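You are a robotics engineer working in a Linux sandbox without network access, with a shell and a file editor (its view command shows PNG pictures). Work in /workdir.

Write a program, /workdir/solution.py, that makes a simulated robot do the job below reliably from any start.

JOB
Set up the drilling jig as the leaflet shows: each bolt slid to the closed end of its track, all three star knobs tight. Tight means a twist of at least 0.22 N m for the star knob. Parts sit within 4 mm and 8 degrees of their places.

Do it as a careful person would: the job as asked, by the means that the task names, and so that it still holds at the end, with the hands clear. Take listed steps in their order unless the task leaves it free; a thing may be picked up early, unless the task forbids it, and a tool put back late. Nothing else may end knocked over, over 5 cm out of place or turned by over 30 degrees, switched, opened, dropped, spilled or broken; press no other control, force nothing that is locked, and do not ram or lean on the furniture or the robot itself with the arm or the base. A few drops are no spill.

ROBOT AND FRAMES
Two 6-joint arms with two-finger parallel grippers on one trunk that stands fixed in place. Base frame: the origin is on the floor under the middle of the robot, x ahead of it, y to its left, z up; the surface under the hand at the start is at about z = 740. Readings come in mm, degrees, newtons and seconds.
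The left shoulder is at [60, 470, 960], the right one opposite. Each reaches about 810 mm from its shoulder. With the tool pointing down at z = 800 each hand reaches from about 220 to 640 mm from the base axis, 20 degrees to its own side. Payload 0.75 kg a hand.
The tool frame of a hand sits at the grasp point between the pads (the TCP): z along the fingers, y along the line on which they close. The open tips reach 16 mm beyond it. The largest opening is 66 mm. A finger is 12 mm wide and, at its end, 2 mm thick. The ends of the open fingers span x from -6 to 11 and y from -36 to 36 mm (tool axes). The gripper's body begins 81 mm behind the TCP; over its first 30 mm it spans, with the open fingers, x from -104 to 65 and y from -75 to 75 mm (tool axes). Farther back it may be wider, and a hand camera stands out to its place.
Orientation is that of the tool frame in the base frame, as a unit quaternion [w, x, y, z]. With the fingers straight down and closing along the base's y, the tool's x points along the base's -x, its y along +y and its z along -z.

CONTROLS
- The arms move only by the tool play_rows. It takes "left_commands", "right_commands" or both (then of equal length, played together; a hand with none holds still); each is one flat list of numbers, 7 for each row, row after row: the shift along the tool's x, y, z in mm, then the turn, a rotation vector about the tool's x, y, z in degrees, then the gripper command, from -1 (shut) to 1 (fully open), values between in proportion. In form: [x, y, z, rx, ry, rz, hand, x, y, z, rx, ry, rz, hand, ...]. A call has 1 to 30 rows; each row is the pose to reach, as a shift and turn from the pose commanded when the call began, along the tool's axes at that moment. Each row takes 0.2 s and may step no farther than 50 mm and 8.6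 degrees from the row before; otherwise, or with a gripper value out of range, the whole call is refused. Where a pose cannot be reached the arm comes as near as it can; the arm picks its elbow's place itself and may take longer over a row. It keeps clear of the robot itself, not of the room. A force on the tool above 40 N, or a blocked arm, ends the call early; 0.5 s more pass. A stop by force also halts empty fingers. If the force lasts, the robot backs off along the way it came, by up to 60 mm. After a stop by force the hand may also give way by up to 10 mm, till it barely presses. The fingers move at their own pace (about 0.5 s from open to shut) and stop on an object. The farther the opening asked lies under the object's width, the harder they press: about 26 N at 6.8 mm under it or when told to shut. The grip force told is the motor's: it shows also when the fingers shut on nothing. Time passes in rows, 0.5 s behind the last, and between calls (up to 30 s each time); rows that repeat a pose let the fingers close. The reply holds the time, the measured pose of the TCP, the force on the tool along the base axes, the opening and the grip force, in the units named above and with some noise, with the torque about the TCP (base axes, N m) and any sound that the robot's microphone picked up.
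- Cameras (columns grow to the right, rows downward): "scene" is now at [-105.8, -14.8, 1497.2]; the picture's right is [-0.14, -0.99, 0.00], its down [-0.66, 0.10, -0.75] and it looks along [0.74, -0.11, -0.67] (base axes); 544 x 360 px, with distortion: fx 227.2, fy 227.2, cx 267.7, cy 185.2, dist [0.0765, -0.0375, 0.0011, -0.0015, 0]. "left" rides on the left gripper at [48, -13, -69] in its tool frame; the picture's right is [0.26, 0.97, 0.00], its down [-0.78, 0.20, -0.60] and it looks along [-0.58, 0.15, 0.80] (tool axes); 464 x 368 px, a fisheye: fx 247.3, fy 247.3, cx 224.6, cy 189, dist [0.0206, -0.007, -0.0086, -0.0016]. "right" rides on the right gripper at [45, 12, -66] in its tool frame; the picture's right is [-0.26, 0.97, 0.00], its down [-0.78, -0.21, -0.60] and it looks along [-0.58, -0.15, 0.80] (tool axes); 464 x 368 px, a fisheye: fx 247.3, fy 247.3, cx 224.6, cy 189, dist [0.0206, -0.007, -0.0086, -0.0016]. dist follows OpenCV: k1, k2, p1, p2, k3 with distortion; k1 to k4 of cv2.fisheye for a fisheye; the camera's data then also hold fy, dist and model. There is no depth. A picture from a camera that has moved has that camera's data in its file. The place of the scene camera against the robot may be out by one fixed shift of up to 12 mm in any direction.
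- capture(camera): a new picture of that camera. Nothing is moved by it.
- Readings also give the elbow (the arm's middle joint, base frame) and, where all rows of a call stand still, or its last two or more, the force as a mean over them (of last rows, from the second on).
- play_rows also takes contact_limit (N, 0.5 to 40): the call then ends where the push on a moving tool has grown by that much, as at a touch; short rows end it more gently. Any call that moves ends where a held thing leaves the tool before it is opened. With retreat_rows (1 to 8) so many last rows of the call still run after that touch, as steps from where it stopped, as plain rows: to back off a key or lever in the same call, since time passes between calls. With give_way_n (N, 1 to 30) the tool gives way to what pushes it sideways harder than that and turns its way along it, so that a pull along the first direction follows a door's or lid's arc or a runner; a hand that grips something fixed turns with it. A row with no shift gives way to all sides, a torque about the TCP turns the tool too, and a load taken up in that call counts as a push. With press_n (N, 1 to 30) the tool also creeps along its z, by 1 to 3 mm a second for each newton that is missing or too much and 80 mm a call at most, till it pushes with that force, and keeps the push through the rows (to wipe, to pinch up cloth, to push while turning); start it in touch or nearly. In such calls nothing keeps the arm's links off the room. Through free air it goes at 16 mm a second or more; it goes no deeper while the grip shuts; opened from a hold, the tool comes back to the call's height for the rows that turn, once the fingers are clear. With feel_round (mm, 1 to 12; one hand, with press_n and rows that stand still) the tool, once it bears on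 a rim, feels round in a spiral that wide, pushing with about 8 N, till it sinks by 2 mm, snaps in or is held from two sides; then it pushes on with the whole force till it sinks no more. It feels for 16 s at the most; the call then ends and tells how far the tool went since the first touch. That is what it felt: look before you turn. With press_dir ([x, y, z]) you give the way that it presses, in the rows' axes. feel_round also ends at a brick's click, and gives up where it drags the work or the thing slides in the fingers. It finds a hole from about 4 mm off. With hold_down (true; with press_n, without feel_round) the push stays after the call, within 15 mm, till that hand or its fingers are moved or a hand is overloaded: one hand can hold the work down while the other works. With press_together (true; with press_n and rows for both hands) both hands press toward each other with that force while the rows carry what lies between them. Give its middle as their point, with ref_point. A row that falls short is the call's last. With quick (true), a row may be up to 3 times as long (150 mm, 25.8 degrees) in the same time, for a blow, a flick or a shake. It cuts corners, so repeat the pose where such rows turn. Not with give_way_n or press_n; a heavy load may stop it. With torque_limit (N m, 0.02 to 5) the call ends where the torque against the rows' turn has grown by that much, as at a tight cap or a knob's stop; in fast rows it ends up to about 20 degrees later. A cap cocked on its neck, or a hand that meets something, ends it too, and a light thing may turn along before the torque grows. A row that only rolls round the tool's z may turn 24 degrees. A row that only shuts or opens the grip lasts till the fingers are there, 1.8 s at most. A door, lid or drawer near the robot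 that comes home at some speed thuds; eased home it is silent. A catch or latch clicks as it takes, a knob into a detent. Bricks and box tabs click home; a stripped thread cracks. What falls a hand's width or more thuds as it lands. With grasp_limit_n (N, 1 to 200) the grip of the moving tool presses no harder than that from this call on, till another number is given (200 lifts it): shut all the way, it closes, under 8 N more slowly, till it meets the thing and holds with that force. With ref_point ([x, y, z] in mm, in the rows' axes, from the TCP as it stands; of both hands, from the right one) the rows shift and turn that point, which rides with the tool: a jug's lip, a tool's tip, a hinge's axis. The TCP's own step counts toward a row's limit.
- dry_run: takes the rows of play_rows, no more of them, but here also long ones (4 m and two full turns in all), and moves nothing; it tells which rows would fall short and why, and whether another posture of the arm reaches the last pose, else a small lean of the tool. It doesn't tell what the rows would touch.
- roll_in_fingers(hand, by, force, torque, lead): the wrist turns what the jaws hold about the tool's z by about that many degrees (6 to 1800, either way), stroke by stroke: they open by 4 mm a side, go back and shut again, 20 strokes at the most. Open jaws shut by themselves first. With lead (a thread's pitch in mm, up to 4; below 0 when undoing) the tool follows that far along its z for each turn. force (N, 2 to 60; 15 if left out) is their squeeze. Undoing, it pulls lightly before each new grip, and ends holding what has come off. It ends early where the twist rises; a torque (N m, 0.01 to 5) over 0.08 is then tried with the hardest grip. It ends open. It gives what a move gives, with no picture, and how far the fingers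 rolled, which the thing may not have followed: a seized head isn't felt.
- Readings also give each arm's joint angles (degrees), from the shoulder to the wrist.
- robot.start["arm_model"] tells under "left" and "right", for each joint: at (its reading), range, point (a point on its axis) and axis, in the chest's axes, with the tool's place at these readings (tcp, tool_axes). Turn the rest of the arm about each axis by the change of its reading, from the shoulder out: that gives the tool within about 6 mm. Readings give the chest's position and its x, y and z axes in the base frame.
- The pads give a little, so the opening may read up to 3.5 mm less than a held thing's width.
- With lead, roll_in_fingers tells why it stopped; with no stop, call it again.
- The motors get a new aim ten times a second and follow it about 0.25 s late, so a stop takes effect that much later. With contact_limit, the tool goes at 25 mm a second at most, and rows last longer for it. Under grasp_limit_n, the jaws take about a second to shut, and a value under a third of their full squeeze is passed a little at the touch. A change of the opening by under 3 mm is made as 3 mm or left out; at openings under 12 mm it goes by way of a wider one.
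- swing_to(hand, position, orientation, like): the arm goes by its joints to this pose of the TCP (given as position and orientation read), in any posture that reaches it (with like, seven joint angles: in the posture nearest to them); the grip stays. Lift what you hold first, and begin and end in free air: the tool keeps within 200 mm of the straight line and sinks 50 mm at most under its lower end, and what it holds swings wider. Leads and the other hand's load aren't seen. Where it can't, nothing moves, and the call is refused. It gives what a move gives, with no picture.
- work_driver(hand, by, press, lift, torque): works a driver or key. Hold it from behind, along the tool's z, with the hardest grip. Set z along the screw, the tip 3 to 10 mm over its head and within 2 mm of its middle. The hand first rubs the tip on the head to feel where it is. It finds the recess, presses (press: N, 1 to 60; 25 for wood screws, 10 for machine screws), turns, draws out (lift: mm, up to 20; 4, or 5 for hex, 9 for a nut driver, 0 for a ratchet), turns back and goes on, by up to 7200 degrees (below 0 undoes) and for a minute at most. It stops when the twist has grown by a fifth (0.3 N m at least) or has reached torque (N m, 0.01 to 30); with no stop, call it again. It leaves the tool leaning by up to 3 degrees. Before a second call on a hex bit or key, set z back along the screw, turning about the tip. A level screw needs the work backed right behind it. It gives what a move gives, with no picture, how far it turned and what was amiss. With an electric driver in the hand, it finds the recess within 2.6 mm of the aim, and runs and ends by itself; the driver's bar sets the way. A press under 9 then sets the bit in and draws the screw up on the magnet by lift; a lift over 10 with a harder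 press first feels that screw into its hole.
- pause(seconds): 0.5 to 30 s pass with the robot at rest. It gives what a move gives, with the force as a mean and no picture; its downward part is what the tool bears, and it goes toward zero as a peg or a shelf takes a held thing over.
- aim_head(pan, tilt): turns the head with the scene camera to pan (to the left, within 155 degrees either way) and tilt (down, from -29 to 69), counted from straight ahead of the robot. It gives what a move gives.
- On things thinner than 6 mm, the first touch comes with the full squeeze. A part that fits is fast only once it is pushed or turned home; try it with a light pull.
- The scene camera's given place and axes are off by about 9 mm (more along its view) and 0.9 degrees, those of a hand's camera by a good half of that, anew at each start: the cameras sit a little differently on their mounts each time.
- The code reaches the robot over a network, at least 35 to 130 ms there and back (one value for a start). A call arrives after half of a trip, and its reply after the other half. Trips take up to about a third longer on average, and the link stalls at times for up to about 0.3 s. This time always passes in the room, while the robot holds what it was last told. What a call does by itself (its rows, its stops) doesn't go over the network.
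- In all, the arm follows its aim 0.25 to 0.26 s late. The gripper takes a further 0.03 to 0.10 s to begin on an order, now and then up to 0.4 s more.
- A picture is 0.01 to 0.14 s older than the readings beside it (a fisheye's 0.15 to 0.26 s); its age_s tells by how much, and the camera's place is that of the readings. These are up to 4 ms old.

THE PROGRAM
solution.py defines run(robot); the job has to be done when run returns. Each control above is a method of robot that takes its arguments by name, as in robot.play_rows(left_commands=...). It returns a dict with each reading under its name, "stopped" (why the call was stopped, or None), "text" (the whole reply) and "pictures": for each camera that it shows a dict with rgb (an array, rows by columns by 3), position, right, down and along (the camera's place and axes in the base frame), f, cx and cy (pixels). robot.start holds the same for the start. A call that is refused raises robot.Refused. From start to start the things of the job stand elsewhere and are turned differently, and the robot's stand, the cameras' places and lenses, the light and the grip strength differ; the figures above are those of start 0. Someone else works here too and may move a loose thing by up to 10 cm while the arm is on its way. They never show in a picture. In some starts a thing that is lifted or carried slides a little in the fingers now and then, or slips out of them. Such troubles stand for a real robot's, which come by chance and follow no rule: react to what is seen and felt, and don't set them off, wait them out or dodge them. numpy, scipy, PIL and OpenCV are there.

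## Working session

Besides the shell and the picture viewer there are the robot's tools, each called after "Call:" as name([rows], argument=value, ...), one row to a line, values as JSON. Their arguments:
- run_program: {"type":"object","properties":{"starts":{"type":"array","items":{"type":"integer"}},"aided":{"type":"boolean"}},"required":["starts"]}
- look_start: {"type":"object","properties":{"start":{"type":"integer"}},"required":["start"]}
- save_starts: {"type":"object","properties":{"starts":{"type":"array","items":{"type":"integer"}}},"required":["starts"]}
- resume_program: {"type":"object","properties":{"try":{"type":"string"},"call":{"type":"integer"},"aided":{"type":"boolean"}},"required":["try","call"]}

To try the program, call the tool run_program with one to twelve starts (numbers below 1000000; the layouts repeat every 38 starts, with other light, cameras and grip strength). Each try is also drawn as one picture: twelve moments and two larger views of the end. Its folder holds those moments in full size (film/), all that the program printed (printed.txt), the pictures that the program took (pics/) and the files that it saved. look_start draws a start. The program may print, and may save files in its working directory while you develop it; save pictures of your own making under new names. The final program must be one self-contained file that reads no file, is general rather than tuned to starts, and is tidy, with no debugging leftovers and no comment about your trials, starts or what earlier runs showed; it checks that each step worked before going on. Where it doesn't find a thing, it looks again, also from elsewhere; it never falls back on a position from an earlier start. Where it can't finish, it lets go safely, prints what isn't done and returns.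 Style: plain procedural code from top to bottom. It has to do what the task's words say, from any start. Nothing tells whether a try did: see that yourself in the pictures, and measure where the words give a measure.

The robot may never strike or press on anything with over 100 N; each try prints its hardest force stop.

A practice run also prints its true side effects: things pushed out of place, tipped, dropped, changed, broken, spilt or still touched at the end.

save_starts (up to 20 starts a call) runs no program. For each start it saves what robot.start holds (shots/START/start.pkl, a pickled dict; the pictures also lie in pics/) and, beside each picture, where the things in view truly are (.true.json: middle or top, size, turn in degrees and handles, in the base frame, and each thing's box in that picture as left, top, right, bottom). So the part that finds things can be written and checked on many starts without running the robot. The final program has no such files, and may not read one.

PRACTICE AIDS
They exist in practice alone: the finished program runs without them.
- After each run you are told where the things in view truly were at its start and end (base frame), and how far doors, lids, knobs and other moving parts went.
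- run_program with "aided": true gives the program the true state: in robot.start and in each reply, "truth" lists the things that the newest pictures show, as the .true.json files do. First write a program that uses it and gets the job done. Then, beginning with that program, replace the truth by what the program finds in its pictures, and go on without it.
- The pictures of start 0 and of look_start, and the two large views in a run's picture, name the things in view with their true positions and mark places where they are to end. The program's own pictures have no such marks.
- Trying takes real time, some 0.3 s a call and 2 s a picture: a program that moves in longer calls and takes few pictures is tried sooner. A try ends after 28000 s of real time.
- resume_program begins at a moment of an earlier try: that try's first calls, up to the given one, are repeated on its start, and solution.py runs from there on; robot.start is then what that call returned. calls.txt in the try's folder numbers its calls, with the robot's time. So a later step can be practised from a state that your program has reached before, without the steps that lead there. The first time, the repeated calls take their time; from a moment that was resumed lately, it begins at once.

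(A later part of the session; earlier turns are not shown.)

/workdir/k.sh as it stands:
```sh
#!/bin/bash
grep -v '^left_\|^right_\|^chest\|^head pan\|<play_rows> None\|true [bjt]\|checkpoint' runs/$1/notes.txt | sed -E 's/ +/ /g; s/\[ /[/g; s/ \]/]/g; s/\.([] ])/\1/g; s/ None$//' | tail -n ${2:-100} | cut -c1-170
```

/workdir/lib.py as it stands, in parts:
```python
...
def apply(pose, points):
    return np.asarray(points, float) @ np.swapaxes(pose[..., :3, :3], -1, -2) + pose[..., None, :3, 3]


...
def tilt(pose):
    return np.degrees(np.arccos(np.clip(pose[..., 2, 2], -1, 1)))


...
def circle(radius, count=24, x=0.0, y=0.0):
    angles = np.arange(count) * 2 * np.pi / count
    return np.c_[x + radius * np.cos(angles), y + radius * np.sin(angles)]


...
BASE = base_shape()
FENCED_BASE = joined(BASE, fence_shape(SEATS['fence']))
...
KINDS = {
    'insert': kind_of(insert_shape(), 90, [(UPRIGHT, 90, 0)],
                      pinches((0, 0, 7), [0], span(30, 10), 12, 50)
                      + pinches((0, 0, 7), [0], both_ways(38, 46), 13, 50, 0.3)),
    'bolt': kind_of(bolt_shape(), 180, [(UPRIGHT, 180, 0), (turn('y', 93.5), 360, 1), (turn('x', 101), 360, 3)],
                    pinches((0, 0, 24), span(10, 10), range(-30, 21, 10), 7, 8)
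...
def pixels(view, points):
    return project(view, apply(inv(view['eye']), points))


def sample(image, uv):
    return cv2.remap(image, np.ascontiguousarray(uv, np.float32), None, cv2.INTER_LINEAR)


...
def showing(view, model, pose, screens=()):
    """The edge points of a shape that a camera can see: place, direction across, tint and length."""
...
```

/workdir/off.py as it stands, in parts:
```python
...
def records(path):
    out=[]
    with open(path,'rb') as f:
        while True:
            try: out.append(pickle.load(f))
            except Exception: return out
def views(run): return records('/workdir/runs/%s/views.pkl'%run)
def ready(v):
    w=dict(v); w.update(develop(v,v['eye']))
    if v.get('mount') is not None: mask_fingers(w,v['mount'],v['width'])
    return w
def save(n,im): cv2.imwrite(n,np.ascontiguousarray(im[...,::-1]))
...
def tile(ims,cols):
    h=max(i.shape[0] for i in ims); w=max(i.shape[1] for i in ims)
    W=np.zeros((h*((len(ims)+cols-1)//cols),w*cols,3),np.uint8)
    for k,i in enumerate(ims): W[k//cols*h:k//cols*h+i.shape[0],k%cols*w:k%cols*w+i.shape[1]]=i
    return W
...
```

Call:
run_program(starts=[0,1,2,3,4,5,6,7,8,9,10,11], aided=true)

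```text
start 0: the program ran to its end; ended at 1244 s after 750 calls; force stops 1, the hardest at 40 N; side effects: none; picture: runs/032_start0/film.png
truly, at the start (base frame, mm): jig base middle [531.0, -34.0, 753.0], turned 87.0 degrees; backing insert middle [409.0, -420.0, 754.0], turned -8.0 degrees; jig fence middle [483.0, -289.0, 765.0], turned -178.0 degrees; fence stop middle [511.0, -519.0, 751.0], turned -95.0 degrees; track bolt middle [440.0, 172.0, 769.0], turned -90.0 degrees; track bolt middle [515.0, 172.0, 769.0], turned -90.0 degrees; track bolt middle [590.0, 172.0, 769.0], turned -90.0 degrees; star knob middle [426.0, 297.0, 757.0], turned -13.0 degrees; star knob middle [515.0, 247.0, 767.0], turned 90.0 degrees; star knob middle [579.0, 290.0, 758.0], turned -119.0 degrees; knob board middle [515.0, 210.0, 744.0], turned -90.0 degrees; fence board middle [503.0, -375.0, 761.0], turned -92.0 degrees
truly, at the end (base frame, mm): jig base middle [399.0, -29.0, 753.0], turned 88.0 degrees; backing insert middle [441.0, -11.0, 760.0], turned -92.0 degrees; jig fence middle [352.0, -27.0, 782.0], turned 88.0 degrees; fence stop middle [383.0, -68.0, 792.0], turned 88.0 degrees; track bolt middle [377.0, -68.0, 811.0], turned 172.0 degrees; star knob middle [328.0, -127.0, 802.0], turned -69.0 degrees; star knob middle [377.0, -68.0, 834.0], turned 104.0 degrees; star knob middle [335.0, 72.0, 802.0], turned -164.0 degrees; fence board middle [503.0, -375.0, 761.0], turned -91.0 degrees; knob board middle [515.0, 210.0, 744.0], turned -90.0 degrees
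Trouble: the right arm was stopped (stopped in row 18 (right hand): the force on the tool passed its limit at 40 N (the readings are from after the stop); the commanded pose is now the measured one)
The jig is set up.

start 1: the program ran to its end; ended at 1469 s after 725 calls; force stops 0; side effects: none; picture: runs/032_start1/film.png
truly, at the start (base frame, mm): jig base middle [555.0, 80.0, 753.0], turned -90.0 degrees; backing insert middle [445.0, -380.0, 745.0], turned 4.0 degrees; jig fence middle [500.0, -169.0, 765.0], turned 180.0 degrees; fence stop middle [516.0, -296.0, 760.0], turned 159.0 degrees; track bolt middle [411.0, 339.0, 769.0], turned -32.0 degrees; track bolt middle [456.0, 385.0, 769.0], turned 44.0 degrees; track bolt middle [590.0, 322.0, 769.0], turned -90.0 degrees; star knob middle [442.0, 292.0, 767.0], turned 83.0 degrees; star knob middle [515.0, 398.0, 767.0], turned 90.0 degrees; star knob middle [574.0, 396.0, 767.0], turned 67.0 degrees; knob board middle [515.0, 360.0, 744.0], turned -90.0 degrees
truly, at the end (base frame, mm): jig base middle [385.0, 129.0, 753.0], turned -115.0 degrees; backing insert middle [338.0, 128.0, 760.0], turned 155.0 degrees; jig fence middle [428.0, 108.0, 782.0], turned -114.0 degrees; fence stop middle [516.0, -296.0, 760.0], turned 159.0 degrees; track bolt middle [350.0, -2.0, 810.0], turned -27.0 degrees; star knob middle [488.0, 191.0, 802.0], turned -48.0 degrees; star knob middle [405.0, 9.0, 802.0], turned 108.0 degrees; star knob middle [574.0, 396.0, 767.0], turned 67.0 degrees; knob board middle [515.0, 360.0, 744.0], turned -90.0 degrees; fence board middle [500.0, -220.0, 761.0], turned -90.0 degrees
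Trouble: the base is not where it was
Trouble: the base is not where it was
Trouble: the base is not where it was
Trouble: the base is not where it was
Trouble: the base is not where it was
Trouble: the base is not where it was
Trouble: the base is not where it was
Trouble: the base is not where it was
Trouble: the base is not where it was
Trouble: the base is not where it was
Trouble: the base is not where it was
Trouble: the base is not where it was
Trouble: the base is not where it was
Trouble: the base is not where it was
Trouble: the base is not where it was
Trouble: the base is not where it was
Not done: the third bolt, the stop, the third knob

start 2: the program ran to its end; ended at 1240 s after 774 calls; force stops 0; side effects: none; picture: runs/032_start2/film.png
truly, at the start (base frame, mm): jig base middle [548.0, -3.0, 753.0], turned 35.0 degrees; backing insert middle [419.0, -440.0, 751.0], turned 123.0 degrees; jig fence middle [550.0, -269.0, 765.0], turned 180.0 degrees; fence stop middle [556.0, -427.0, 755.0], turned -171.0 degrees; track bolt middle [490.0, 222.0, 769.0], turned -90.0 degrees; track bolt middle [565.0, 222.0, 769.0], turned -90.0 degrees; track bolt middle [640.0, 222.0, 769.0], turned -90.0 degrees; star knob middle [407.0, 392.0, 758.0], turned 13.0 degrees; star knob middle [565.0, 298.0, 767.0], turned 90.0 degrees; star knob middle [643.0, 282.0, 767.0], turned -79.0 degrees; knob board middle [565.0, 260.0, 744.0], turned -90.0 degrees
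truly, at the end (base frame, mm): jig base middle [380.0, -25.0, 752.0], turned 88.0 degrees; backing insert middle [423.0, -6.0, 760.0], turned -92.0 degrees; jig fence middle [332.0, -22.0, 780.0], turned 88.0 degrees; fence stop middle [362.0, -63.0, 790.0], turned 87.0 degrees; track bolt middle [355.0, -63.0, 809.0], turned 178.0 degrees; star knob middle [354.0, -63.0, 833.0], turned -78.0 degrees; star knob middle [308.0, -122.0, 800.0], turned 113.0 degrees; star knob middle [314.0, 77.0, 800.0], turned 112.0 degrees; fence board middle [550.0, -320.0, 761.0], turned -90.0 degrees; knob board middle [565.0, 260.0, 744.0], turned -90.0 degrees
The jig is set up.

start 3: the program ran to its end; ended at 1229 s after 737 calls; force stops 0; side effects: none; picture: runs/032_start3/film.png
truly, at the start (base frame, mm): jig base middle [418.0, 74.0, 753.0], turned 83.0 degrees; backing insert middle [452.0, -295.0, 754.0], turned -114.0 degrees; jig fence middle [450.0, -169.0, 765.0], turned 180.0 degrees; fence stop middle [365.0, -377.0, 751.0], turned 97.0 degrees; track bolt middle [362.0, 458.0, 745.0], turned -90.0 degrees; track bolt middle [465.0, 323.0, 769.0], turned -90.0 degrees; track bolt middle [515.0, 322.0, 769.0], turned -113.0 degrees; star knob middle [406.0, 389.0, 767.0], turned 8.0 degrees; star knob middle [465.0, 398.0, 767.0], turned 90.0 degrees; star knob middle [540.0, 398.0, 767.0], turned 90.0 degrees; knob board middle [465.0, 360.0, 744.0], turned -90.0 degrees; fence board middle [450.0, -220.0, 761.0], turned -90.0 degrees
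truly, at the end (base frame, mm): jig base middle [354.0, 76.0, 753.0], turned 81.0 degrees; backing insert middle [399.0, 89.0, 760.0], turned -99.0 degrees; jig fence middle [307.0, 83.0, 782.0], turned 82.0 degrees; fence stop middle [333.0, 39.0, 792.0], turned 81.0 degrees; star knob middle [271.0, -13.0, 802.0], turned -14.0 degrees; star knob middle [326.0, 40.0, 834.0], turned -166.0 degrees; star knob middle [302.0, 185.0, 802.0], turned 47.0 degrees; knob board middle [465.0, 360.0, 744.0], turned -90.0 degrees; fence board middle [450.0, -220.0, 761.0], turned -90.0 degrees
The jig is set up.

start 4: the program ran to its end; ended at 1944 s after 1119 calls; force stops 0; side effects: none; picture: runs/032_start4/film.png
truly, at the start (base frame, mm): jig base middle [547.0, 44.0, 753.0], turned -8.0 degrees; backing insert middle [521.0, -382.0, 754.0], turned 44.0 degrees; jig fence middle [546.0, -216.0, 765.0], turned -161.0 degrees; fence stop middle [394.0, -407.0, 755.0], turned 120.0 degrees; track bolt middle [506.0, 220.0, 769.0], turned -63.0 degrees; track bolt middle [565.0, 222.0, 769.0], turned -90.0 degrees; track bolt middle [640.0, 222.0, 769.0], turned -90.0 degrees; star knob middle [471.0, 270.0, 767.0], turned 14.0 degrees; star knob middle [565.0, 298.0, 767.0], turned 90.0 degrees; star knob middle [689.0, 339.0, 758.0], turned -8.0 degrees; knob board middle [565.0, 260.0, 744.0], turned -90.0 degrees
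truly, at the end (base frame, mm): jig base middle [431.0, 6.0, 753.0], turned -58.0 degrees; backing insert middle [409.0, 8.0, 771.0], turned -146.0 degrees; jig fence middle [546.0, -215.0, 765.0], turned -161.0 degrees; fence stop middle [394.0, -407.0, 755.0], turned 120.0 degrees; track bolt middle [506.0, 220.0, 769.0], turned -63.0 degrees; track bolt middle [565.0, 222.0, 769.0], turned -90.0 degrees; track bolt middle [640.0, 222.0, 769.0], turned -90.0 degrees; star knob middle [471.0, 270.0, 767.0], turned 14.0 degrees; star knob middle [565.0, 298.0, 767.0], turned 90.0 degrees; star knob middle [689.0, 339.0, 758.0], turned -8.0 degrees; fence board middle [550.0, -319.0, 761.0], turned -90.0 degrees; knob board middle [565.0, 260.0, 744.0], turned -90.0 degrees
Trouble: the base has been moved
Trouble: no insert can be brought to its place
Trouble: no insert can be brought to its place
Trouble: no insert can be brought to its place
Trouble: the insert does not lie on its seat
Trouble: the insert does not go on
Trouble: the right arm did not get where it was sent
Trouble: no insert can be brought to its place
Trouble: no insert can be brought to its place
Trouble: no insert can be brought to its place
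Trouble: no insert can be brought to its place
Trouble: no insert can be brought to its place
Trouble: no insert can be brought to its place
Trouble: no insert can be brought to its place
Trouble: no insert can be brought to its place
Trouble: no insert can be brought to its place
Not done: the insert, the first bolt, the second bolt, the fence, the first knob, the second knob, the third bolt, the stop, the third knob

start 5: the program ran to its end; ended at 1863 s after 1031 calls; force stops 0; side effects: none; picture: runs/032_start5/film.png
truly, at the start (base frame, mm): jig base middle [514.0, 125.0, 753.0], turned -177.0 degrees; jig fence middle [491.0, -170.0, 765.0], turned 179.0 degrees; fence stop middle [480.0, -272.0, 760.0], turned 99.0 degrees; track bolt middle [440.0, 323.0, 769.0], turned -90.0 degrees; track bolt middle [515.0, 323.0, 769.0], turned -90.0 degrees; star knob middle [439.0, 368.0, 767.0], turned 41.0 degrees; star knob middle [525.0, 271.0, 758.0], turned -10.0 degrees; star knob middle [590.0, 398.0, 767.0], turned 90.0 degrees; knob board middle [515.0, 360.0, 744.0], turned -90.0 degrees; fence board middle [490.0, -220.0, 761.0], turned -91.0 degrees
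truly, at the end (base frame, mm): jig base middle [397.0, 95.0, 753.0], turned -123.0 degrees; backing insert middle [351.0, 100.0, 760.0], turned -123.0 degrees; jig fence middle [436.0, 71.0, 782.0], turned -124.0 degrees; fence stop middle [480.0, -273.0, 760.0], turned 99.0 degrees; track bolt middle [341.0, -25.0, 810.0], turned 151.0 degrees; star knob middle [398.0, -25.0, 802.0], turned -29.0 degrees; star knob middle [511.0, 278.0, 758.0], turned -40.0 degrees; star knob middle [508.0, 142.0, 802.0], turned 41.0 degrees; knob board middle [515.0, 360.0, 744.0], turned -90.0 degrees; fence board middle [490.0, -221.0, 761.0], turned -91.0 degrees
Trouble: the left arm was stopped (stopped in row 5 (left hand): the held thing left the tool; the commanded pose is now the measured one)
Trouble: a bolt is not where it was
Trouble: the base is not where it was
Trouble: the base is not where it was
Trouble: the base is not where it was
Trouble: the base is not where it was
Trouble: the base is not where it was
Trouble: the base is not where it was
Trouble: the base is not where it was
Trouble: the base is not where it was
Trouble: the base is not where it was
Trouble: the base is not where it was
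Trouble: the base is not where it was
Trouble: the base is not where it was
Trouble: the base is not where it was
Trouble: the base is not where it was
Not done: the third bolt, the stop, the third knob

start 6: the program ran to its end; ended at 871 s after 559 calls; force stops 1, the hardest at 40 N; side effects: none; picture: runs/032_start6/film.png
truly, at the start (base frame, mm): jig base middle [474.0, 27.0, 753.0], turned 50.0 degrees; backing insert middle [583.0, -403.0, 750.0], turned -46.0 degrees; jig fence middle [500.0, -219.0, 765.0], turned -180.0 degrees; fence stop middle [497.0, -319.0, 760.0], turned -128.0 degrees; track bolt middle [436.0, 296.0, 769.0], turned -113.0 degrees; track bolt middle [515.0, 273.0, 769.0], turned -90.0 degrees; track bolt middle [567.0, 270.0, 769.0], turned 50.0 degrees; star knob middle [455.0, 345.0, 767.0], turned 114.0 degrees; star knob middle [515.0, 348.0, 767.0], turned 90.0 degrees; star knob middle [620.0, 374.0, 767.0], turned 106.0 degrees; knob board middle [515.0, 310.0, 744.0], turned -90.0 degrees; fence board middle [500.0, -270.0, 761.0], turned -90.0 degrees
truly, at the end (base frame, mm): jig base middle [315.0, 48.0, 753.0], turned 68.0 degrees; backing insert middle [360.0, 51.0, 763.0], turned -22.0 degrees; jig fence middle [269.0, 70.0, 799.0], turned 68.0 degrees; fence stop middle [497.0, -319.0, 760.0], turned -128.0 degrees; track bolt middle [215.0, -20.0, 772.0], turned -114.0 degrees; track bolt middle [249.0, -34.0, 774.0], turned -113.0 degrees; track bolt middle [289.0, 168.0, 778.0], turned 68.0 degrees; star knob middle [455.0, 345.0, 767.0], turned 114.0 degrees; star knob middle [515.0, 348.0, 767.0], turned 90.0 degrees; star knob middle [620.0, 374.0, 767.0], turned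 106.0 degrees; knob board middle [515.0, 310.0, 744.0], turned -90.0 degrees; fence board middle [500.0, -270.0, 761.0], turned -90.0 degrees
Trouble: the right arm was stopped (stopped in row 6 (right hand): the held thing left the tool; the commanded pose is now the measured one)
Trouble: the right arm was stopped (stopped in row 1 (right hand): the force on the tool passed its limit at 40 N (the readings are from after the stop); the commanded pose is now the measured one)
Trouble: the base is not where it was
Trouble: the base is not where it was
Trouble: the base is not where it was
Trouble: the base is not where it was
Trouble: the base is not where it was
Trouble: the base is not where it was
Trouble: the base is not where it was
Trouble: the base is not where it was
Trouble: the base is not where it was
Trouble: the base is not where it was
Trouble: the base is not where it was
Trouble: the base is not where it was
Trouble: the base is not where it was
Trouble: the base is not where it was
Not done: the fence, the first knob, the second knob, the third bolt, the stop, the third knob

start 7: the program ran to its end; ended at 1337 s after 828 calls; force stops 0; side effects: none; picture: runs/032_start7/film.png
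truly, at the start (base frame, mm): jig base middle [555.0, 80.0, 753.0], turned -90.0 degrees; backing insert middle [375.0, -261.0, 754.0], turned 157.0 degrees; jig fence middle [500.0, -169.0, 765.0], turned 180.0 degrees; fence stop middle [455.0, -350.0, 751.0], turned 70.0 degrees; track bolt middle [369.0, 403.0, 745.0], turned -6.0 degrees; track bolt middle [515.0, 323.0, 769.0], turned -90.0 degrees; track bolt middle [590.0, 346.0, 769.0], turned -76.0 degrees; star knob middle [427.0, 330.0, 767.0], turned -86.0 degrees; star knob middle [499.0, 385.0, 767.0], turned 134.0 degrees; star knob middle [617.0, 429.0, 767.0], turned 65.0 degrees; knob board middle [515.0, 360.0, 744.0], turned -90.0 degrees; fence board middle [500.0, -220.0, 761.0], turned -90.0 degrees
truly, at the end (base frame, mm): jig base middle [399.0, 74.0, 753.0], turned -107.0 degrees; backing insert middle [353.0, 67.0, 760.0], turned 163.0 degrees; jig fence middle [443.0, 60.0, 782.0], turned -108.0 degrees; fence stop middle [425.0, 107.0, 792.0], turned -109.0 degrees; star knob middle [431.0, 106.0, 834.0], turned -55.0 degrees; star knob middle [433.0, -41.0, 802.0], turned 96.0 degrees; star knob middle [494.0, 149.0, 802.0], turned -152.0 degrees; knob board middle [515.0, 360.0, 744.0], turned -90.0 degrees; fence board middle [500.0, -220.0, 761.0], turned -90.0 degrees
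Trouble: the left arm did not get where it was sent
The jig is set up.

start 8: the program ran to its end; ended at 1543 s after 880 calls; force stops 0; side effects: none; picture: runs/032_start8/film.png
truly, at the start (base frame, mm): jig base middle [555.0, 72.0, 753.0], turned -176.0 degrees; backing insert middle [554.0, -410.0, 745.0], turned -126.0 degrees; jig fence middle [550.0, -219.0, 765.0], turned -180.0 degrees; fence stop middle [435.0, -377.0, 756.0], turned -23.0 degrees; track bolt middle [496.0, 241.0, 769.0], turned -102.0 degrees; track bolt middle [565.0, 273.0, 769.0], turned -90.0 degrees; track bolt middle [640.0, 273.0, 769.0], turned -90.0 degrees; star knob middle [461.0, 337.0, 767.0], turned -26.0 degrees; star knob middle [560.0, 334.0, 767.0], turned -86.0 degrees; star knob middle [636.0, 331.0, 767.0], turned -87.0 degrees; knob board middle [565.0, 310.0, 744.0], turned -90.0 degrees; fence board middle [550.0, -270.0, 761.0], turned -90.0 degrees
truly, at the end (base frame, mm): jig base middle [408.0, 55.0, 753.0], turned -117.0 degrees; backing insert middle [362.0, 56.0, 760.0], turned -117.0 degrees; jig fence middle [450.0, 34.0, 782.0], turned -118.0 degrees; fence stop middle [440.0, 83.0, 792.0], turned -118.0 degrees; star knob middle [515.0, 112.0, 802.0], turned -158.0 degrees; star knob middle [422.0, -65.0, 802.0], turned -99.0 degrees; star knob middle [446.0, 81.0, 834.0], turned 110.0 degrees; fence board middle [550.0, -270.0, 761.0], turned -90.0 degrees; knob board middle [565.0, 311.0, 744.0], turned -90.0 degrees
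Trouble: the base is not where it was
Trouble: the base is not where it was
Trouble: the base is not where it was
Trouble: the base is not where it was
Trouble: the base is not where it was
Trouble: the base is not where it was
Trouble: the base is not where it was
Trouble: the base is not where it was
Trouble: the base is not where it was
The jig is set up.

start 9: the program ran to its end; ended at 1506 s after 800 calls; force stops 0; side effects: none; picture: runs/032_start9/film.png
truly, at the start (base frame, mm): jig base middle [452.0, -85.0, 753.0], turned -92.0 degrees; backing insert middle [481.0, -478.0, 753.0], turned -117.0 degrees; jig fence middle [504.0, -320.0, 765.0], turned 176.0 degrees; fence stop middle [604.0, -464.0, 756.0], turned -3.0 degrees; track bolt middle [393.0, 235.0, 760.0], turned -92.0 degrees; track bolt middle [523.0, 192.0, 769.0], turned -180.0 degrees; track bolt middle [594.0, 170.0, 769.0], turned -94.0 degrees; star knob middle [449.0, 220.0, 767.0], turned -172.0 degrees; star knob middle [523.0, 249.0, 767.0], turned 86.0 degrees; star knob middle [598.0, 244.0, 767.0], turned 86.0 degrees; knob board middle [521.0, 212.0, 744.0], turned -94.0 degrees; fence board middle [501.0, -370.0, 761.0], turned -94.0 degrees
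truly, at the end (base frame, mm): jig base middle [410.0, -16.0, 753.0], turned -92.0 degrees; backing insert middle [367.0, -35.0, 760.0], turned 178.0 degrees; jig fence middle [457.0, -18.0, 782.0], turned -91.0 degrees; fence stop middle [604.0, -464.0, 756.0], turned -3.0 degrees; track bolt middle [432.0, 22.0, 810.0], turned -2.0 degrees; star knob middle [479.0, 82.0, 802.0], turned 109.0 degrees; star knob middle [474.0, -118.0, 802.0], turned 100.0 degrees; star knob middle [598.0, 244.0, 767.0], turned 86.0 degrees; fence board middle [501.0, -370.0, 761.0], turned -94.0 degrees; knob board middle [521.0, 212.0, 744.0], turned -94.0 degrees
Trouble: no stop can be brought to its place
Trouble: no stop can be brought to its place
Trouble: no stop can be brought to its place
Trouble: no stop can be brought to its place
Trouble: no stop can be brought to its place
Trouble: no stop can be brought to its place
Trouble: no stop can be brought to its place
Trouble: no stop can be brought to its place
Trouble: no stop can be brought to its place
Trouble: no stop can be brought to its place
Trouble: no stop can be brought to its place
Trouble: no stop can be brought to its place
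Trouble: no stop can be brought to its place
Trouble: no stop can be brought to its place
Trouble: no stop can be brought to its place
Trouble: no stop can be brought to its place
Not done: the stop, the third knob

start 10: the program ran to its end; ended at 1338 s after 851 calls; force stops 0; side effects: none; picture: runs/032_start10/film.png
truly, at the start (base frame, mm): jig base middle [511.0, -37.0, 753.0], turned 180.0 degrees; backing insert middle [392.0, -376.0, 753.0], turned 70.0 degrees; jig fence middle [500.0, -219.0, 765.0], turned -180.0 degrees; fence stop middle [600.0, -407.0, 751.0], turned -41.0 degrees; track bolt middle [455.0, 264.0, 769.0], turned 14.0 degrees; track bolt middle [515.0, 273.0, 769.0], turned -90.0 degrees; track bolt middle [590.0, 289.0, 769.0], turned 68.0 degrees; star knob middle [391.0, 369.0, 758.0], turned -1.0 degrees; star knob middle [512.0, 358.0, 767.0], turned -142.0 degrees; star knob middle [590.0, 363.0, 767.0], turned -4.0 degrees; knob board middle [515.0, 310.0, 744.0], turned -90.0 degrees; fence board middle [500.0, -270.0, 761.0], turned -90.0 degrees
truly, at the end (base frame, mm): jig base middle [389.0, -16.0, 752.0], turned 164.0 degrees; backing insert middle [381.0, 30.0, 759.0], turned -105.0 degrees; jig fence middle [375.0, -62.0, 781.0], turned 165.0 degrees; fence stop middle [422.0, -41.0, 791.0], turned 165.0 degrees; star knob middle [420.0, -48.0, 834.0], turned 156.0 degrees; star knob middle [274.0, -54.0, 800.0], turned -178.0 degrees; star knob middle [467.0, -109.0, 802.0], turned 134.0 degrees; knob board middle [515.0, 310.0, 744.0], turned -90.0 degrees; fence board middle [500.0, -270.0, 761.0], turned -90.0 degrees
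The jig is set up.

start 11: the program ran to its end; ended at 1197 s after 761 calls; force stops 0; side effects: none; picture: runs/032_start11/film.png
truly, at the start (base frame, mm): jig base middle [485.0, -57.0, 753.0], turned 124.0 degrees; backing insert middle [429.0, -480.0, 754.0], turned -166.0 degrees; jig fence middle [510.0, -308.0, 765.0], turned -178.0 degrees; fence stop middle [508.0, -443.0, 760.0], turned 60.0 degrees; track bolt middle [392.0, 184.0, 760.0], turned -13.0 degrees; track bolt middle [515.0, 173.0, 769.0], turned -90.0 degrees; track bolt middle [590.0, 173.0, 769.0], turned -90.0 degrees; star knob middle [447.0, 218.0, 767.0], turned 125.0 degrees; star knob middle [521.0, 268.0, 767.0], turned 37.0 degrees; star knob middle [590.0, 248.0, 767.0], turned 90.0 degrees; fence board middle [488.0, -370.0, 761.0], turned -84.0 degrees; leaflet middle [809.0, -82.0, 873.0], turned -92.0 degrees
truly, at the end (base frame, mm): jig base middle [399.0, -59.0, 753.0], turned 99.0 degrees; backing insert middle [438.0, -33.0, 760.0], turned 99.0 degrees; jig fence middle [352.0, -66.0, 782.0], turned 99.0 degrees; fence stop middle [390.0, -101.0, 792.0], turned 99.0 degrees; star knob middle [316.0, 29.0, 802.0], turned 52.0 degrees; star knob middle [347.0, -168.0, 802.0], turned 153.0 degrees; star knob middle [383.0, -102.0, 834.0], turned 61.0 degrees; fence board middle [488.0, -370.0, 761.0], turned -84.0 degrees; knob board middle [515.0, 210.0, 744.0], turned -90.0 degrees
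The jig is set up.
```

```bash
cd /workdir; for s in 0 1 2 3 4 5 6 7 8 9 10 11; do echo -n "$s: "; grep -h 'NOSE\|yerr\|STEP the.*bolt' runs/032_start$s/notes.txt | sed -E 's/.*STEP.*/|/; s/.*yerr ([-0-9.]+) .*/y\1/; s/.*NOSE \[ *([-0-9.]+) +([-0-9.]+) +([-0-9.]+).*/(\2,\3)/' | tr '\n' ' '; echo; done; grep -h LATE runs/032*/notes.txt | cut -c1-120 | head -20
```

```text
0: | y-2.41 (10.4,0.9) (27.6,0.5) | y2.05 (11.2,-1.7) (26.8,-1.1) | y0.39 (10.5,-0.) (27.3,0.5) | 
1: | y-0.83 (6.5,3.6) (10.5,4.5) (27.6,3.7) | y1.11 (7.6,3.5) (25.7,3.9) | y-1.33 (11.7,1.8) (28.9,0.4) | | | | | | | | | | | | | | | 
2: | y1.1 (9.8,-0.1) (29.7,0.5) | y0.06 (10.1,-3.2) (29.8,-2.9) | y1.34 (9.9,0.2) (27.4,1.4) 
3: | y2.5 (9.4,0.3) (27.6,0.9) | y0.68 (8.,0.3) (27.2,0.2) | y1.06 (9.7,0.3) (26.1,1.) 
4: 
5: | y0.12 (7.9,0.5) (10.,-0.) | y0.11 (4.7,3.8) (4.4,4.2) (4.4,4.8) (4.3,5.8) y1.93 (3.,2.6) (4.9,3.5) (5.8,4.) (7.2,5.) y0.35 (7.1,0.3) (25.9,0.9) | y0.35 (9.2,1.2) (27.5,0.8) | | | | | y3.48 (10.9,1.6) (28.8,0.9) | | | | | | | | | | 
6: | y0.42 (4.3,0.1) (5.4,0.3) (5.,0.6) (4.8,1.) | y-0.62 (13.6,1.4) (26.2,2.6) | | y0.14 (5.5,3.5) (6.6,5.) (6.7,4.8) (6.8,5.4) y0.86 (4.1,4.2) (4.8,3.5) (4.7,2.8) (7.4,1.7) y-0.96 (9.4,4.4) (28.5,4.7) 
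7: | y1.05 (12.1,1.) (29.7,0.4) | y-0.61 (8.,0.1) (28.2,0.2) | y-0.35 (1.9,-4.7) y-1.4 (8.4,3.2) (25.8,2.1) 
8: | y-1.07 (10.5,1.1) (28.4,1.5) | y2.79 (5.4,3.6) (6.,2.5) (7.5,1.3) (30.6,1.7) | | | y2.72 (9.3,-2.6) (26.3,-1.5) | | | | | | | 
9: | y1.36 (5.5,3.) (5.5,3.) (5.5,3.1) (5.3,3.3) y-1.39 (11.1,1.1) (26.6,1.) | y-1.05 (10.2,0.7) (29.1,0.6) | y1.34 (13.2,0.4) (30.4,1.5) | | | | | | | | | | | | | | | 
10: | y0.77 (7.3,0.8) (27.,0.8) | y1.82 (6.9,2.9) (7.2,3.3) (19.,2.6) (29.4,2.1) | y0.08 (14.,2.8) (29.6,2.5) 
11: | y2.38 (10.,2.7) (26.2,2.4) | y0.79 (11.2,0.3) (27.1,1.2) | y-0.22 (11.7,1.9) (26.4,1.9) 
[435 710s]   LATE [ 0.3 -2.7  4.6 -1.3 -2.3  0.3] [-0.1  0.9 -2.1  1.1  1.   0.9] 22
[437 711s]   LATE [-0.5 -1.9  4.9 -0.2 -0.7  0.3] [ 0.2 -1.1 -0.1 -0.2 -1.   1. ] 2
[689 1099s]   LATE [-0.3  3.2 -2.6  1.2  0.9 -0.8] [-0.2 -1.1  0.8 -0.1 -1.1  0.8] 50
[649 1142s]   LATE [-0.1  6.7 -8.3  0.5  4.6  0.3] [ 0.1 -0.7  0.1 -0.5 -0.3  0.2] 5
[650 1146s]   LATE [ 0.1 -3.5  1.6 -0.3 -1.  -0.1] [0. 0. 0. 0. 0. 0.] 18
[621 913s]   LATE [ 0.3 -1.3  2.1 -3.6 -1.6  2.8] [-0.   0.6 -1.3  2.1  0.8 -1. ] 26
[870 1392s]   LATE [-0.2  3.  -3.   2.7  1.3 -1.2] [ 0.2 -1.2  0.9 -1.6 -0.1  1. ] 48
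[931 1501s]   LATE [-0.3  3.2 -3.1  2.3  1.3 -1.2] [ 0.3 -1.3  1.1 -1.2 -0.4  1. ] 44
[941 1538s]   LATE [-0.4  3.1 -3.2  2.1  1.5 -1. ] [ 0.3 -1.3  1.2 -1.  -0.5  1. ] 44
[961 1610s]   LATE [-0.3  3.  -2.9  2.3  1.2 -1. ] [ 0.3 -1.1  0.8 -1.3 -0.2  1. ] 44
[971 1647s]   LATE [-0.4  3.  -3.1  2.5  1.3 -1. ] [ 0.3 -1.1  1.1 -1.2 -0.4  1. ] 44
[981 1683s]   LATE [-0.3  3.1 -3.   2.3  1.1 -1. ] [ 0.3 -1.1  0.9 -1.  -0.   1. ] 44
[991 1719s]   LATE [-0.4  3.1 -3.4  2.2  1.7 -1.3] [ 0.2 -1.2  1.3 -1.  -0.5  1. ] 43
[1001 1755s]   LATE [-0.1  3.  -3.   2.1  1.1 -0.8] [ 0.2 -1.3  1.1 -1.1 -0.3  1. ] 44
[1011 1791s]   LATE [-0.3  3.1 -3.   2.3  1.2 -1.3] [ 0.3 -1.   0.8 -1.1 -0.1  1. ] 44
[1021 1827s]   LATE [-0.5  3.1 -3.1  2.2  1.1 -1.3] [ 0.3 -1.   0.9 -1.1 -0.2  1. ] 43
[297 503s]   LATE [ 3.3 -0.7  0.4  1.5  1.1 -0.2] [-3.   1.1 -0.1 -0.7 -0.7 -0.4] 5
[416 672s]   LATE [-0.  -3.7  7.5 -0.6 -4.3 -1. ] [ 0.1  0.9 -2.6  1.4  1.6 -0.6] 37
[631 1021s]   LATE [ 0.9  4.8 -5.2  1.6  1.8  0.6] [-0.2 -2.2  3.2 -0.6 -1.8  0.8] 43
[643 1059s]   LATE [ 0.6  5.1 -6.   1.7  2.5  0.3] [-0.2 -2.6  4.1 -0.6 -2.5  0.8] 43
```

```bash
cd /workdir && for s in 1 5 8; do echo == $s; grep -m1 -B7 -A5 'base is not where' runs/032_start$s/notes.txt | cut -c1-130 | sed -E 's/ +/ /g'; done
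```

```text
== 1
[562 895s] NOSE [-1.1 11.7 1.8 -0.3]
[566 903s] FEED 11.7/1.8(-0.4) 18.4/1.2(0.1) 22.9/0.7(1.5) 25.2/0.6(1.3) 30.3/0.6(0.4) w 7.1
[567 903s] base [-0.1 0.1 1.1 0.1 0.1 0.1] 0.58
[567 903s] fence [ 0.5 0.5 -0. 0. 0. 0.1] 0.61
[567 903s] NOSE [-0.1 28.9 0.4 -0.4]
[569 908s] push 0 0.35 12.16
[571 910s] base [-0.4 -0.9 0.6 -0.3 0.7 -0.2] 0.4
[571 910s] PRINT Trouble: the base is not where it was
[577 931s] base [-1.3 -3.6 0.7 -0.1 -0.4 -0.1] 0.7
[577 931s] fence [ 0.6 0.3 0. -0. 0.1 -0. ] 0.64
[577 931s] checkpoint 577 cpu 61
[577 931s] STEP the third bolt
[577 931s] push 0 0.85 12.16
== 5
[788 1219s] took True w 6.1
[788 1219s] checkpoint 788 cpu 82
[791 1229s] load bolt w 6.1 moved [-2. 0.1 -1.2 0.2 -0.6 -1.1] m 0.55
[791 1229s] base [ 1.9 3.8 -0.4 -0.4 -0.6 0.7] 0.48
[798 1236s] base [ 0. 0.1 -0.3 -0.3 -0.5 -0. ] 0.47
[798 1236s] stood [-0.1 -0.6 -0. -0.1 0.1 -2.3] 0.63 w 44.3
[803 1241s] base [-0.6 -1.3 -2. 0.9 -0.1 -0.8] 0.44
[803 1241s] PRINT Trouble: the base is not where it was
[806 1253s] load bolt w 6.1 moved [ 1.1 -0.1 0.7 -0. 1.6 -0.3] m 0.73
[812 1269s] base [-2.2 -3.5 -0.8 1.2 0.7 -0.7] 0.53
[812 1269s] fence [ 0.8 -0.9 0.1 0.1 0. -0.6] 0.45
[812 1269s] checkpoint 812 cpu 90
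[812 1269s] STEP the third bolt
== 8
[522 824s] load bolt w 6.1 moved [-0.3 -0.1 -0.5 -0.2 -0.2 0.3] m 0.65
[525 830s] take bolt left cost 4.76 grip 5 lean 20.0 to None
[527 834s] loose bolt True [380.7 126.1 786.3] moved [-1.7 0.2 0.3 0. -0.2 -0.6] m 0.66 tilt 0.19
[532 840s] took True w 6.1
[532 840s] checkpoint 532 cpu 46
[535 851s] load bolt w 6.1 moved [ 0.2 -0.1 0.2 0. 0.5 0.1] m 0.61
[535 851s] base [ 1. 3.1 -1.8 0.4 -0.4 -1.3] 0.45
[535 851s] PRINT Trouble: the base is not where it was
[538 864s] load bolt w 6.1 moved [-0. 0.1 -0.1 0.2 1. 0.7] m 0.68
[543 872s] base [-1.3 2. -0.1 -0.1 0.6 -0.9] 0.64
[543 872s] fence [-0.3 -1. -0. 0.1 0. -0. ] 0.61
[543 872s] place cost 5.33 staying 4.83
[543 872s] checkpoint 543 cpu 48
```

```bash
cd /workdir && cat > t23.py <<'E'
from off import *
import sys
ims=[]
for a in sys.argv[1:]:
    run,n=a.split(':'); n=int(n)
    V={v['n']:v for v in views(run)}; F=records(f'runs/{run}/fits.pkl')
    v=ready(V[n]); im=cv2.resize(v['rgb'],None,fx=1.5,fy=1.5,interpolation=cv2.INTER_CUBIC)
    f=[(k,T) for a,k,T in F if a==n]; fenced=any(k=='fence' and a<n for a,k,T in F if k=='fence' and T[2,3]>760 and tilt(T)<3 and abs(T[2,3]-766)<6)
    for k,T in f:
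        m=(FENCED_BASE if fenced else BASE) if k=='base' else KINDS[k]
        if k=='fence': continue
        at=showing(v,m,T)[0]
        uv=pixels(v,apply(T,at)); fr=sample(v['free'],uv[None])[0]>0.9
        for p in uv[fr]: cv2.circle(im,tuple(np.round((p+.5)*1.5-.5).astype(int)),1,(255,0,0) if k=='base' else (0,0,255),-1)
    ims.append(np.ascontiguousarray(im[::-1,::-1]))
save('tmp/a.png',tile(ims,2))
E
python t23.py 032_start1:571 032_start5:803 032_start8:535 032_start5:791
```

```text
(no output)
```

View /workdir/tmp/a.png

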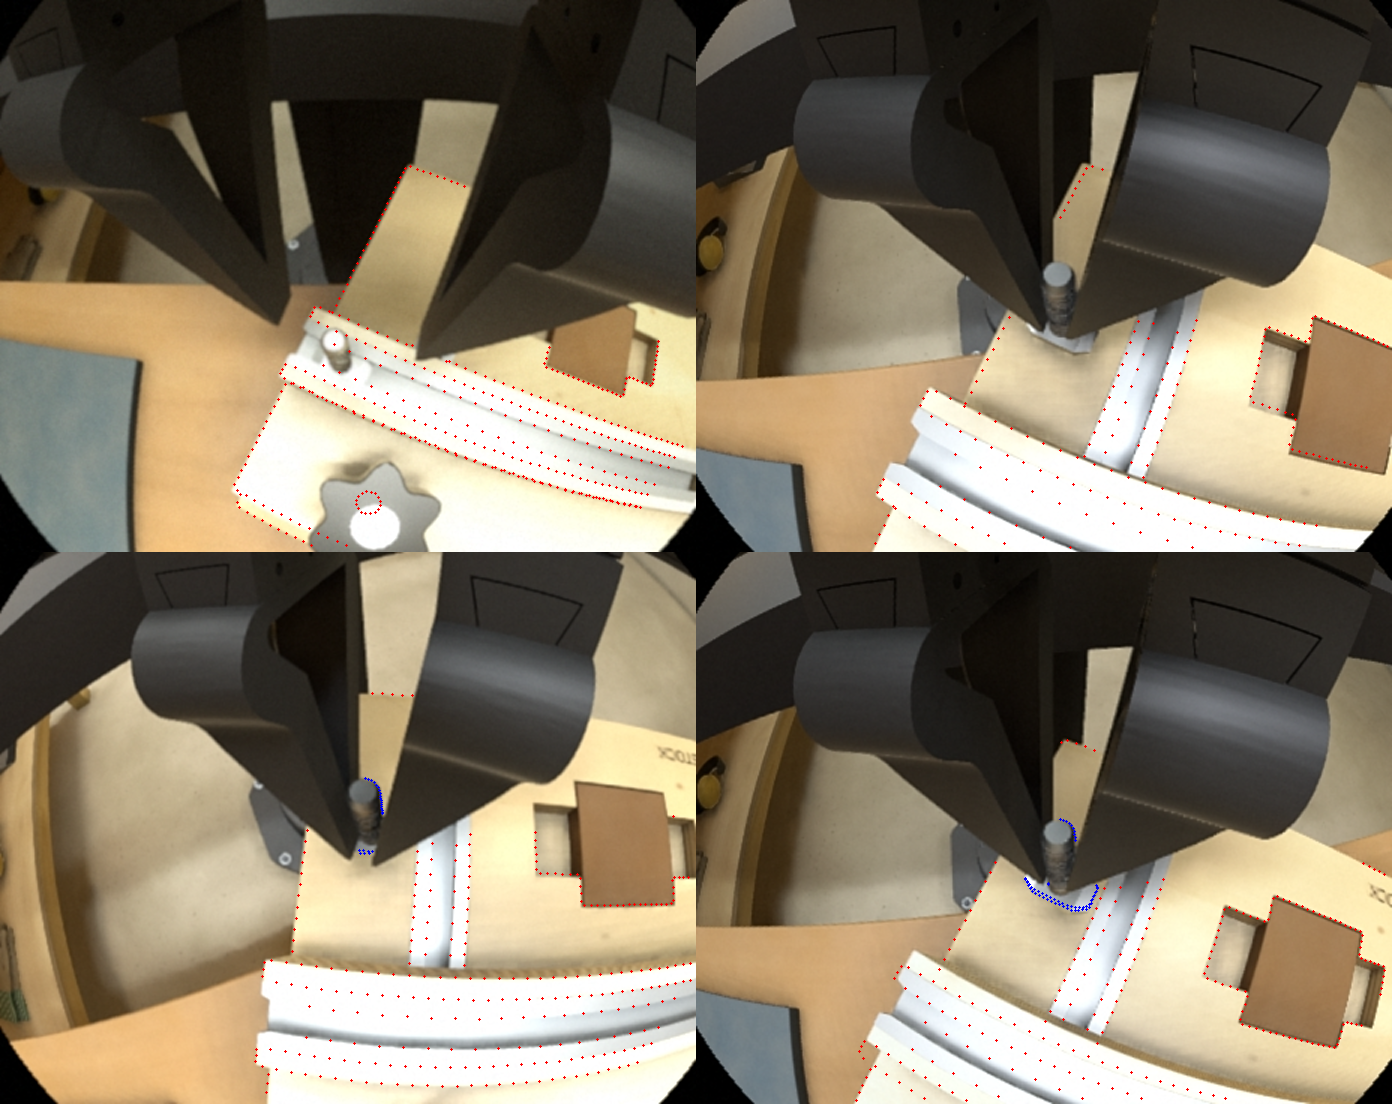

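```bash
cd /workdir && f(){ grep 'FEED\|NOSE\|yerr\|Trouble\|STEP' runs/032_start$1/notes.txt | awk -v a=$2 -v b=$3 '{n=substr($1,2)+0} n>=a&&n<=b' | sed -E 's/ +/ /g; s/\[ /[/g; s/^\[([0-9]+) [0-9]+s\]/\1/' | cut -c1-330; }; echo 5; f 5 130 420; echo 6; f 6 100 460; echo 9; f 9 100 230
```

```text
5
149 FEED -0.7/3.3(1.3) 1.9/3.5(1.5) 2.3/3.7(2.1) 2.8/1.7(1.8) 4.0/1.4(1.8) 4.4/1.3(2.5) 5.9/0.7(0.9) 7.7/0.7(1.2) 9.0/0.6(1.1) 9.6/0.5(3.2) w 7.2
150 NOSE [1.5 7.9 0.5 0. ]
160 FEED 7.9/0.5(1.6) 10.5/0.6(1.9) 10.8/0.3(2.8) 13.8/-0.1(3.1) 14.7/0.1(1.7) 17.7/-0.2(3.7) 18.9/0.1(3.7) 20.6/-0.1(2.2) 22.7/-0.1(3.4) 23.5/-0.4(2.5) 27.1/-0.4(2.0) w 8.6
161 NOSE [7.6 10. -0. 3. ]
176 PRINT Trouble: the left arm was stopped (stopped in row 5 (left hand): the held thing left the tool; the commanded pose is now the measured one)
191 STEP the first bolt
212 yerr 0.11 tilt 1 at [1.5 0.2 15. ] lean 0.46 elbow 84.55 head 178.98
239 FEED 1.1/3.8(-0.4) 3.3/4.1(0.6) 5.2/4.1(0.7) 6.3/4.0(1.8) 7.4/3.9(0.7) 8.7/4.1(0.9) 10.8/4.3(0.7) w 7.4
240 NOSE [2.9 4.7 3.8 -0.4]
242 FEED 4.7/3.8(-0.1) 8.3/4.0(1.1) 10.5/4.0(0.9) w 7.2
243 NOSE [3.8 4.4 4.2 0.6]
245 FEED 4.4/4.2(-0.8) 8.1/4.9(0.9) 9.6/4.9(1.0) w 7.2
246 NOSE [3.8 4.4 4.8 0.5]
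248 FEED 4.4/4.8(0.1) 8.0/5.6(1.0) 10.0/5.9(1.1) w 7.0
249 NOSE [4.4 4.3 5.8 0.7]
266 yerr 1.93 tilt 0 at [2.8 -0.2 19.8] lean 0.8 elbow 74.05 head -168.85
284 FEED 0.3/2.8(-0.4) 2.4/2.5(-0.1) 5.3/2.4(-0.2) 7.9/2.5(0.5) 9.9/2.5(0.9) w 7.2
285 NOSE [5. 3. 2.6 1.5]
288 FEED 3.0/2.6(-0.4) 6.6/3.0(-0.1) 9.2/3.3(0.3) 10.3/3.7(1.9) w 7.4
289 NOSE [4. 4.9 3.5 1.1]
291 FEED 4.9/3.5(0.5) 8.7/3.8(0.4) 10.3/3.8(0.7) w 7.9
292 NOSE [2.7 5.8 4. 0.5]
294 FEED 5.8/4.0(-0.2) 9.1/4.6(0.9) 10.9/4.9(1.4) w 8.5
295 NOSE [1.3 7.2 5. 0.5]
315 yerr 0.35 tilt 0 at [3.5 0.1 16.7] lean 0.25 elbow 65.36 head -163.53
335 FEED -0.5/3.1(0.6) 2.3/2.8(-0.8) 4.7/2.9(0.5) 4.7/2.1(0.2) 6.6/2.0(1.4) 6.8/1.5(2.2) 7.5/1.1(1.8) 10.1/0.1(0.6) w 7.0
336 NOSE [1.9 7.1 0.3 -0.2]
340 FEED 7.1/0.3(-0.5) 11.8/0.8(0.6) 16.3/0.8(0.3) 21.8/0.9(-1.1) 26.7/0.9(-0.4) w 7.0
341 NOSE [0.4 25.9 0.9 -0.9]
360 STEP the second bolt
384 yerr 0.35 tilt 0 at [4.5 0.1 16.9] lean 0.27 elbow 93.19 head 0.43
401 FEED -0.1/2.6(0.8) 2.7/2.8(0.7) 4.3/2.9(0.9) 7.1/3.1(0.6) 9.0/3.3(0.8) 10.5/3.6(1.8) w 7.0
402 NOSE [-0.2 9.2 1.2 -0.5]
407 FEED 9.2/1.2(1.5) 12.3/1.6(0.3) 16.9/-0.2(0.4) 21.3/-0.3(1.8) 23.8/0.2(1.1) 28.1/0.4(1.4) w 7.0
408 NOSE [-0.3 27.5 0.8 -0.5]
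6
108 STEP the first bolt
143 yerr 0.42 tilt 0 at [0.2 0. 16.9] lean 0.61 elbow 79.04 head -179.41
162 FEED -1.2/3.4(0.9) 1.9/3.5(-0.1) 2.4/3.3(1.1) 3.0/1.8(1.3) 7.2/1.4(0.5) 9.8/1.2(0.6) w 7.0
163 NOSE [0.1 4.3 0.1 -0.2]
166 FEED 4.3/0.1(1.3) 6.2/0.1(-0.0) 8.8/0.3(0.7) 10.6/0.1(1.2) w 7.2
167 NOSE [0.6 5.4 0.3 0.1]
170 FEED 5.4/0.3(1.6) 6.8/0.6(0.7) 8.5/0.5(1.2) 10.4/0.7(1.4) w 7.2
171 NOSE [0.4 5. 0.6 0.2]
175 FEED 5.0/0.6(1.5) 6.2/0.4(1.3) 7.4/0.5(1.6) 8.7/0.5(1.4) 10.4/0.7(1.5) w 7.2
176 NOSE [0.4 4.8 1. -0.1]
183 PRINT Trouble: the right arm was stopped (stopped in row 6 (right hand): the held thing left the tool; the commanded pose is now the measured one)
195 STEP the first bolt
228 yerr -0.62 tilt 0 at [0.7 -0.2 20.2] lean 0.71 elbow 78.07 head -179.36
255 FEED -0.6/2.4(0.4) 2.4/2.8(-0.1) 2.9/3.4(1.0) 3.4/3.6(0.9) 3.6/3.5(1.3) 4.3/3.5(1.6) 4.6/3.5(1.3) 5.6/3.1(1.7) 6.4/2.9(2.0) 7.0/2.7(1.5) 7.8/2.9(2.4) 8.4/2.7(1.9) 8.5/2.0(2.8) 15.7/1.3(-0.2) w 7.5
256 NOSE [1.4 13.6 1.4 0.7]
258 FEED 13.6/1.4(0.3) 18.0/1.9(-0.2) 26.2/2.4(0.8) w 7.5
259 NOSE [1. 26.2 2.6 -0.2]
266 PRINT Trouble: the right arm was stopped (stopped in row 1 (right hand): the force on the tool passed its limit at 40 N (the readings are from after the stop); the commanded pose is now the measured one)
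270 STEP the first bolt
308 STEP the second bolt
331 yerr 0.14 tilt 0 at [5.9 0. 17.8] lean 10.06 elbow 71.38 head 11.57
348 FEED -1.0/2.6(0.8) 1.7/4.0(-0.9) 3.8/3.2(1.7) 5.5/3.6(1.1) 7.4/4.9(-0.9) 10.5/3.9(1.1) w 7.8
349 NOSE [0.5 5.5 3.5 -1.5]
351 FEED 5.5/3.5(0.5) 8.8/6.0(-1.7) 11.8/5.5(0.8) w 8.4
352 NOSE [1.2 6.6 5. -1.3]
353 FEED 6.6/5.0(0.1) 11.6/3.8(1.7) w 8.4
354 NOSE [1. 6.7 4.8 -1.5]
355 FEED 6.7/4.8(0.4) 10.5/5.4(0.7) w 8.4
356 NOSE [1.1 6.8 5.4 -1.1]
376 yerr 0.86 tilt 0 at [2.9 -0.6 14.9] lean 9.35 elbow 75.73 head 7.28
393 FEED -0.5/3.5(-0.5) 2.1/3.5(0.2) 5.0/4.1(0.7) 6.8/4.6(0.3) 8.3/4.6(1.3) 9.0/4.8(2.4) 10.4/4.2(0.6) w 7.0
394 NOSE [0.9 4.1 4.2 -1.6]
396 FEED 4.1/4.2(-0.3) 8.2/3.3(1.1) 9.9/3.1(2.1) w 7.2
397 NOSE [1. 4.8 3.5 -1.4]
400 FEED 4.8/3.5(0.9) 7.3/3.3(1.4) 9.2/3.2(1.1) 10.9/3.5(0.7) w 7.0
401 NOSE [1. 4.7 2.8 -1.3]
403 FEED 4.7/2.8(0.2) 8.6/2.3(1.1) 10.9/2.3(0.8) w 7.0
404 NOSE [0.8 7.4 1.7 -1.1]
423 yerr -0.96 tilt 0 at [5.5 -0.1 20.3] lean 10.4 elbow 85.31 head 11.22
439 FEED 0.7/3.3(-0.4) 3.8/3.6(-1.0) 7.5/3.9(0.2) 9.7/3.9(0.3) w 7.0
440 NOSE [-0.1 9.4 4.4 -0.1]
445 FEED 9.4/4.4(-0.1) 12.9/3.6(2.4) 15.7/5.4(0.3) 19.2/5.3(-0.5) 23.2/4.5(-0.3) 28.3/4.5(0.6) w 7.2
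446 NOSE [0.2 28.5 4.7 -0.6]
9
109 STEP the insert
133 STEP the first bolt
154 yerr 1.36 tilt 0 at [2.5 -0. 17.5] lean 0.33 elbow 95.71 head -167.93
175 FEED 0.2/2.6(-1.0) 3.4/2.8(-0.8) 4.9/3.3(0.7) 5.4/3.5(0.5) 5.7/3.5(1.5) 6.6/3.2(1.4) 8.3/2.9(1.1) 10.1/2.9(1.6) w 7.9
176 NOSE [1.2 5.5 3. 1.1]
178 FEED 5.5/3.0(1.4) 8.8/2.8(1.4) 10.3/2.6(1.1) w 7.9
179 NOSE [1.2 5.5 3. 0.7]
181 FEED 5.5/3.0(1.3) 8.5/3.0(1.5) 10.2/3.0(1.0) w 7.6
182 NOSE [2. 5.5 3.1 1.1]
184 FEED 5.5/3.1(0.8) 8.6/3.0(1.6) 10.4/3.0(0.8) w 7.6
185 NOSE [1.5 5.3 3.3 1. ]
210 yerr -1.39 tilt 0 at [2.7 -0. 17.9] lean 0.38 elbow 92.69 head 172.57
228 FEED -1.8/3.2(1.5) 1.1/3.0(-0.3) 4.6/3.2(-0.4) 5.3/3.1(1.1) 4.9/1.4(2.0) 8.8/0.7(0.2) 12.0/0.7(-0.5) w 6.9
229 NOSE [-0.1 11.1 1.1 -0.3]
```

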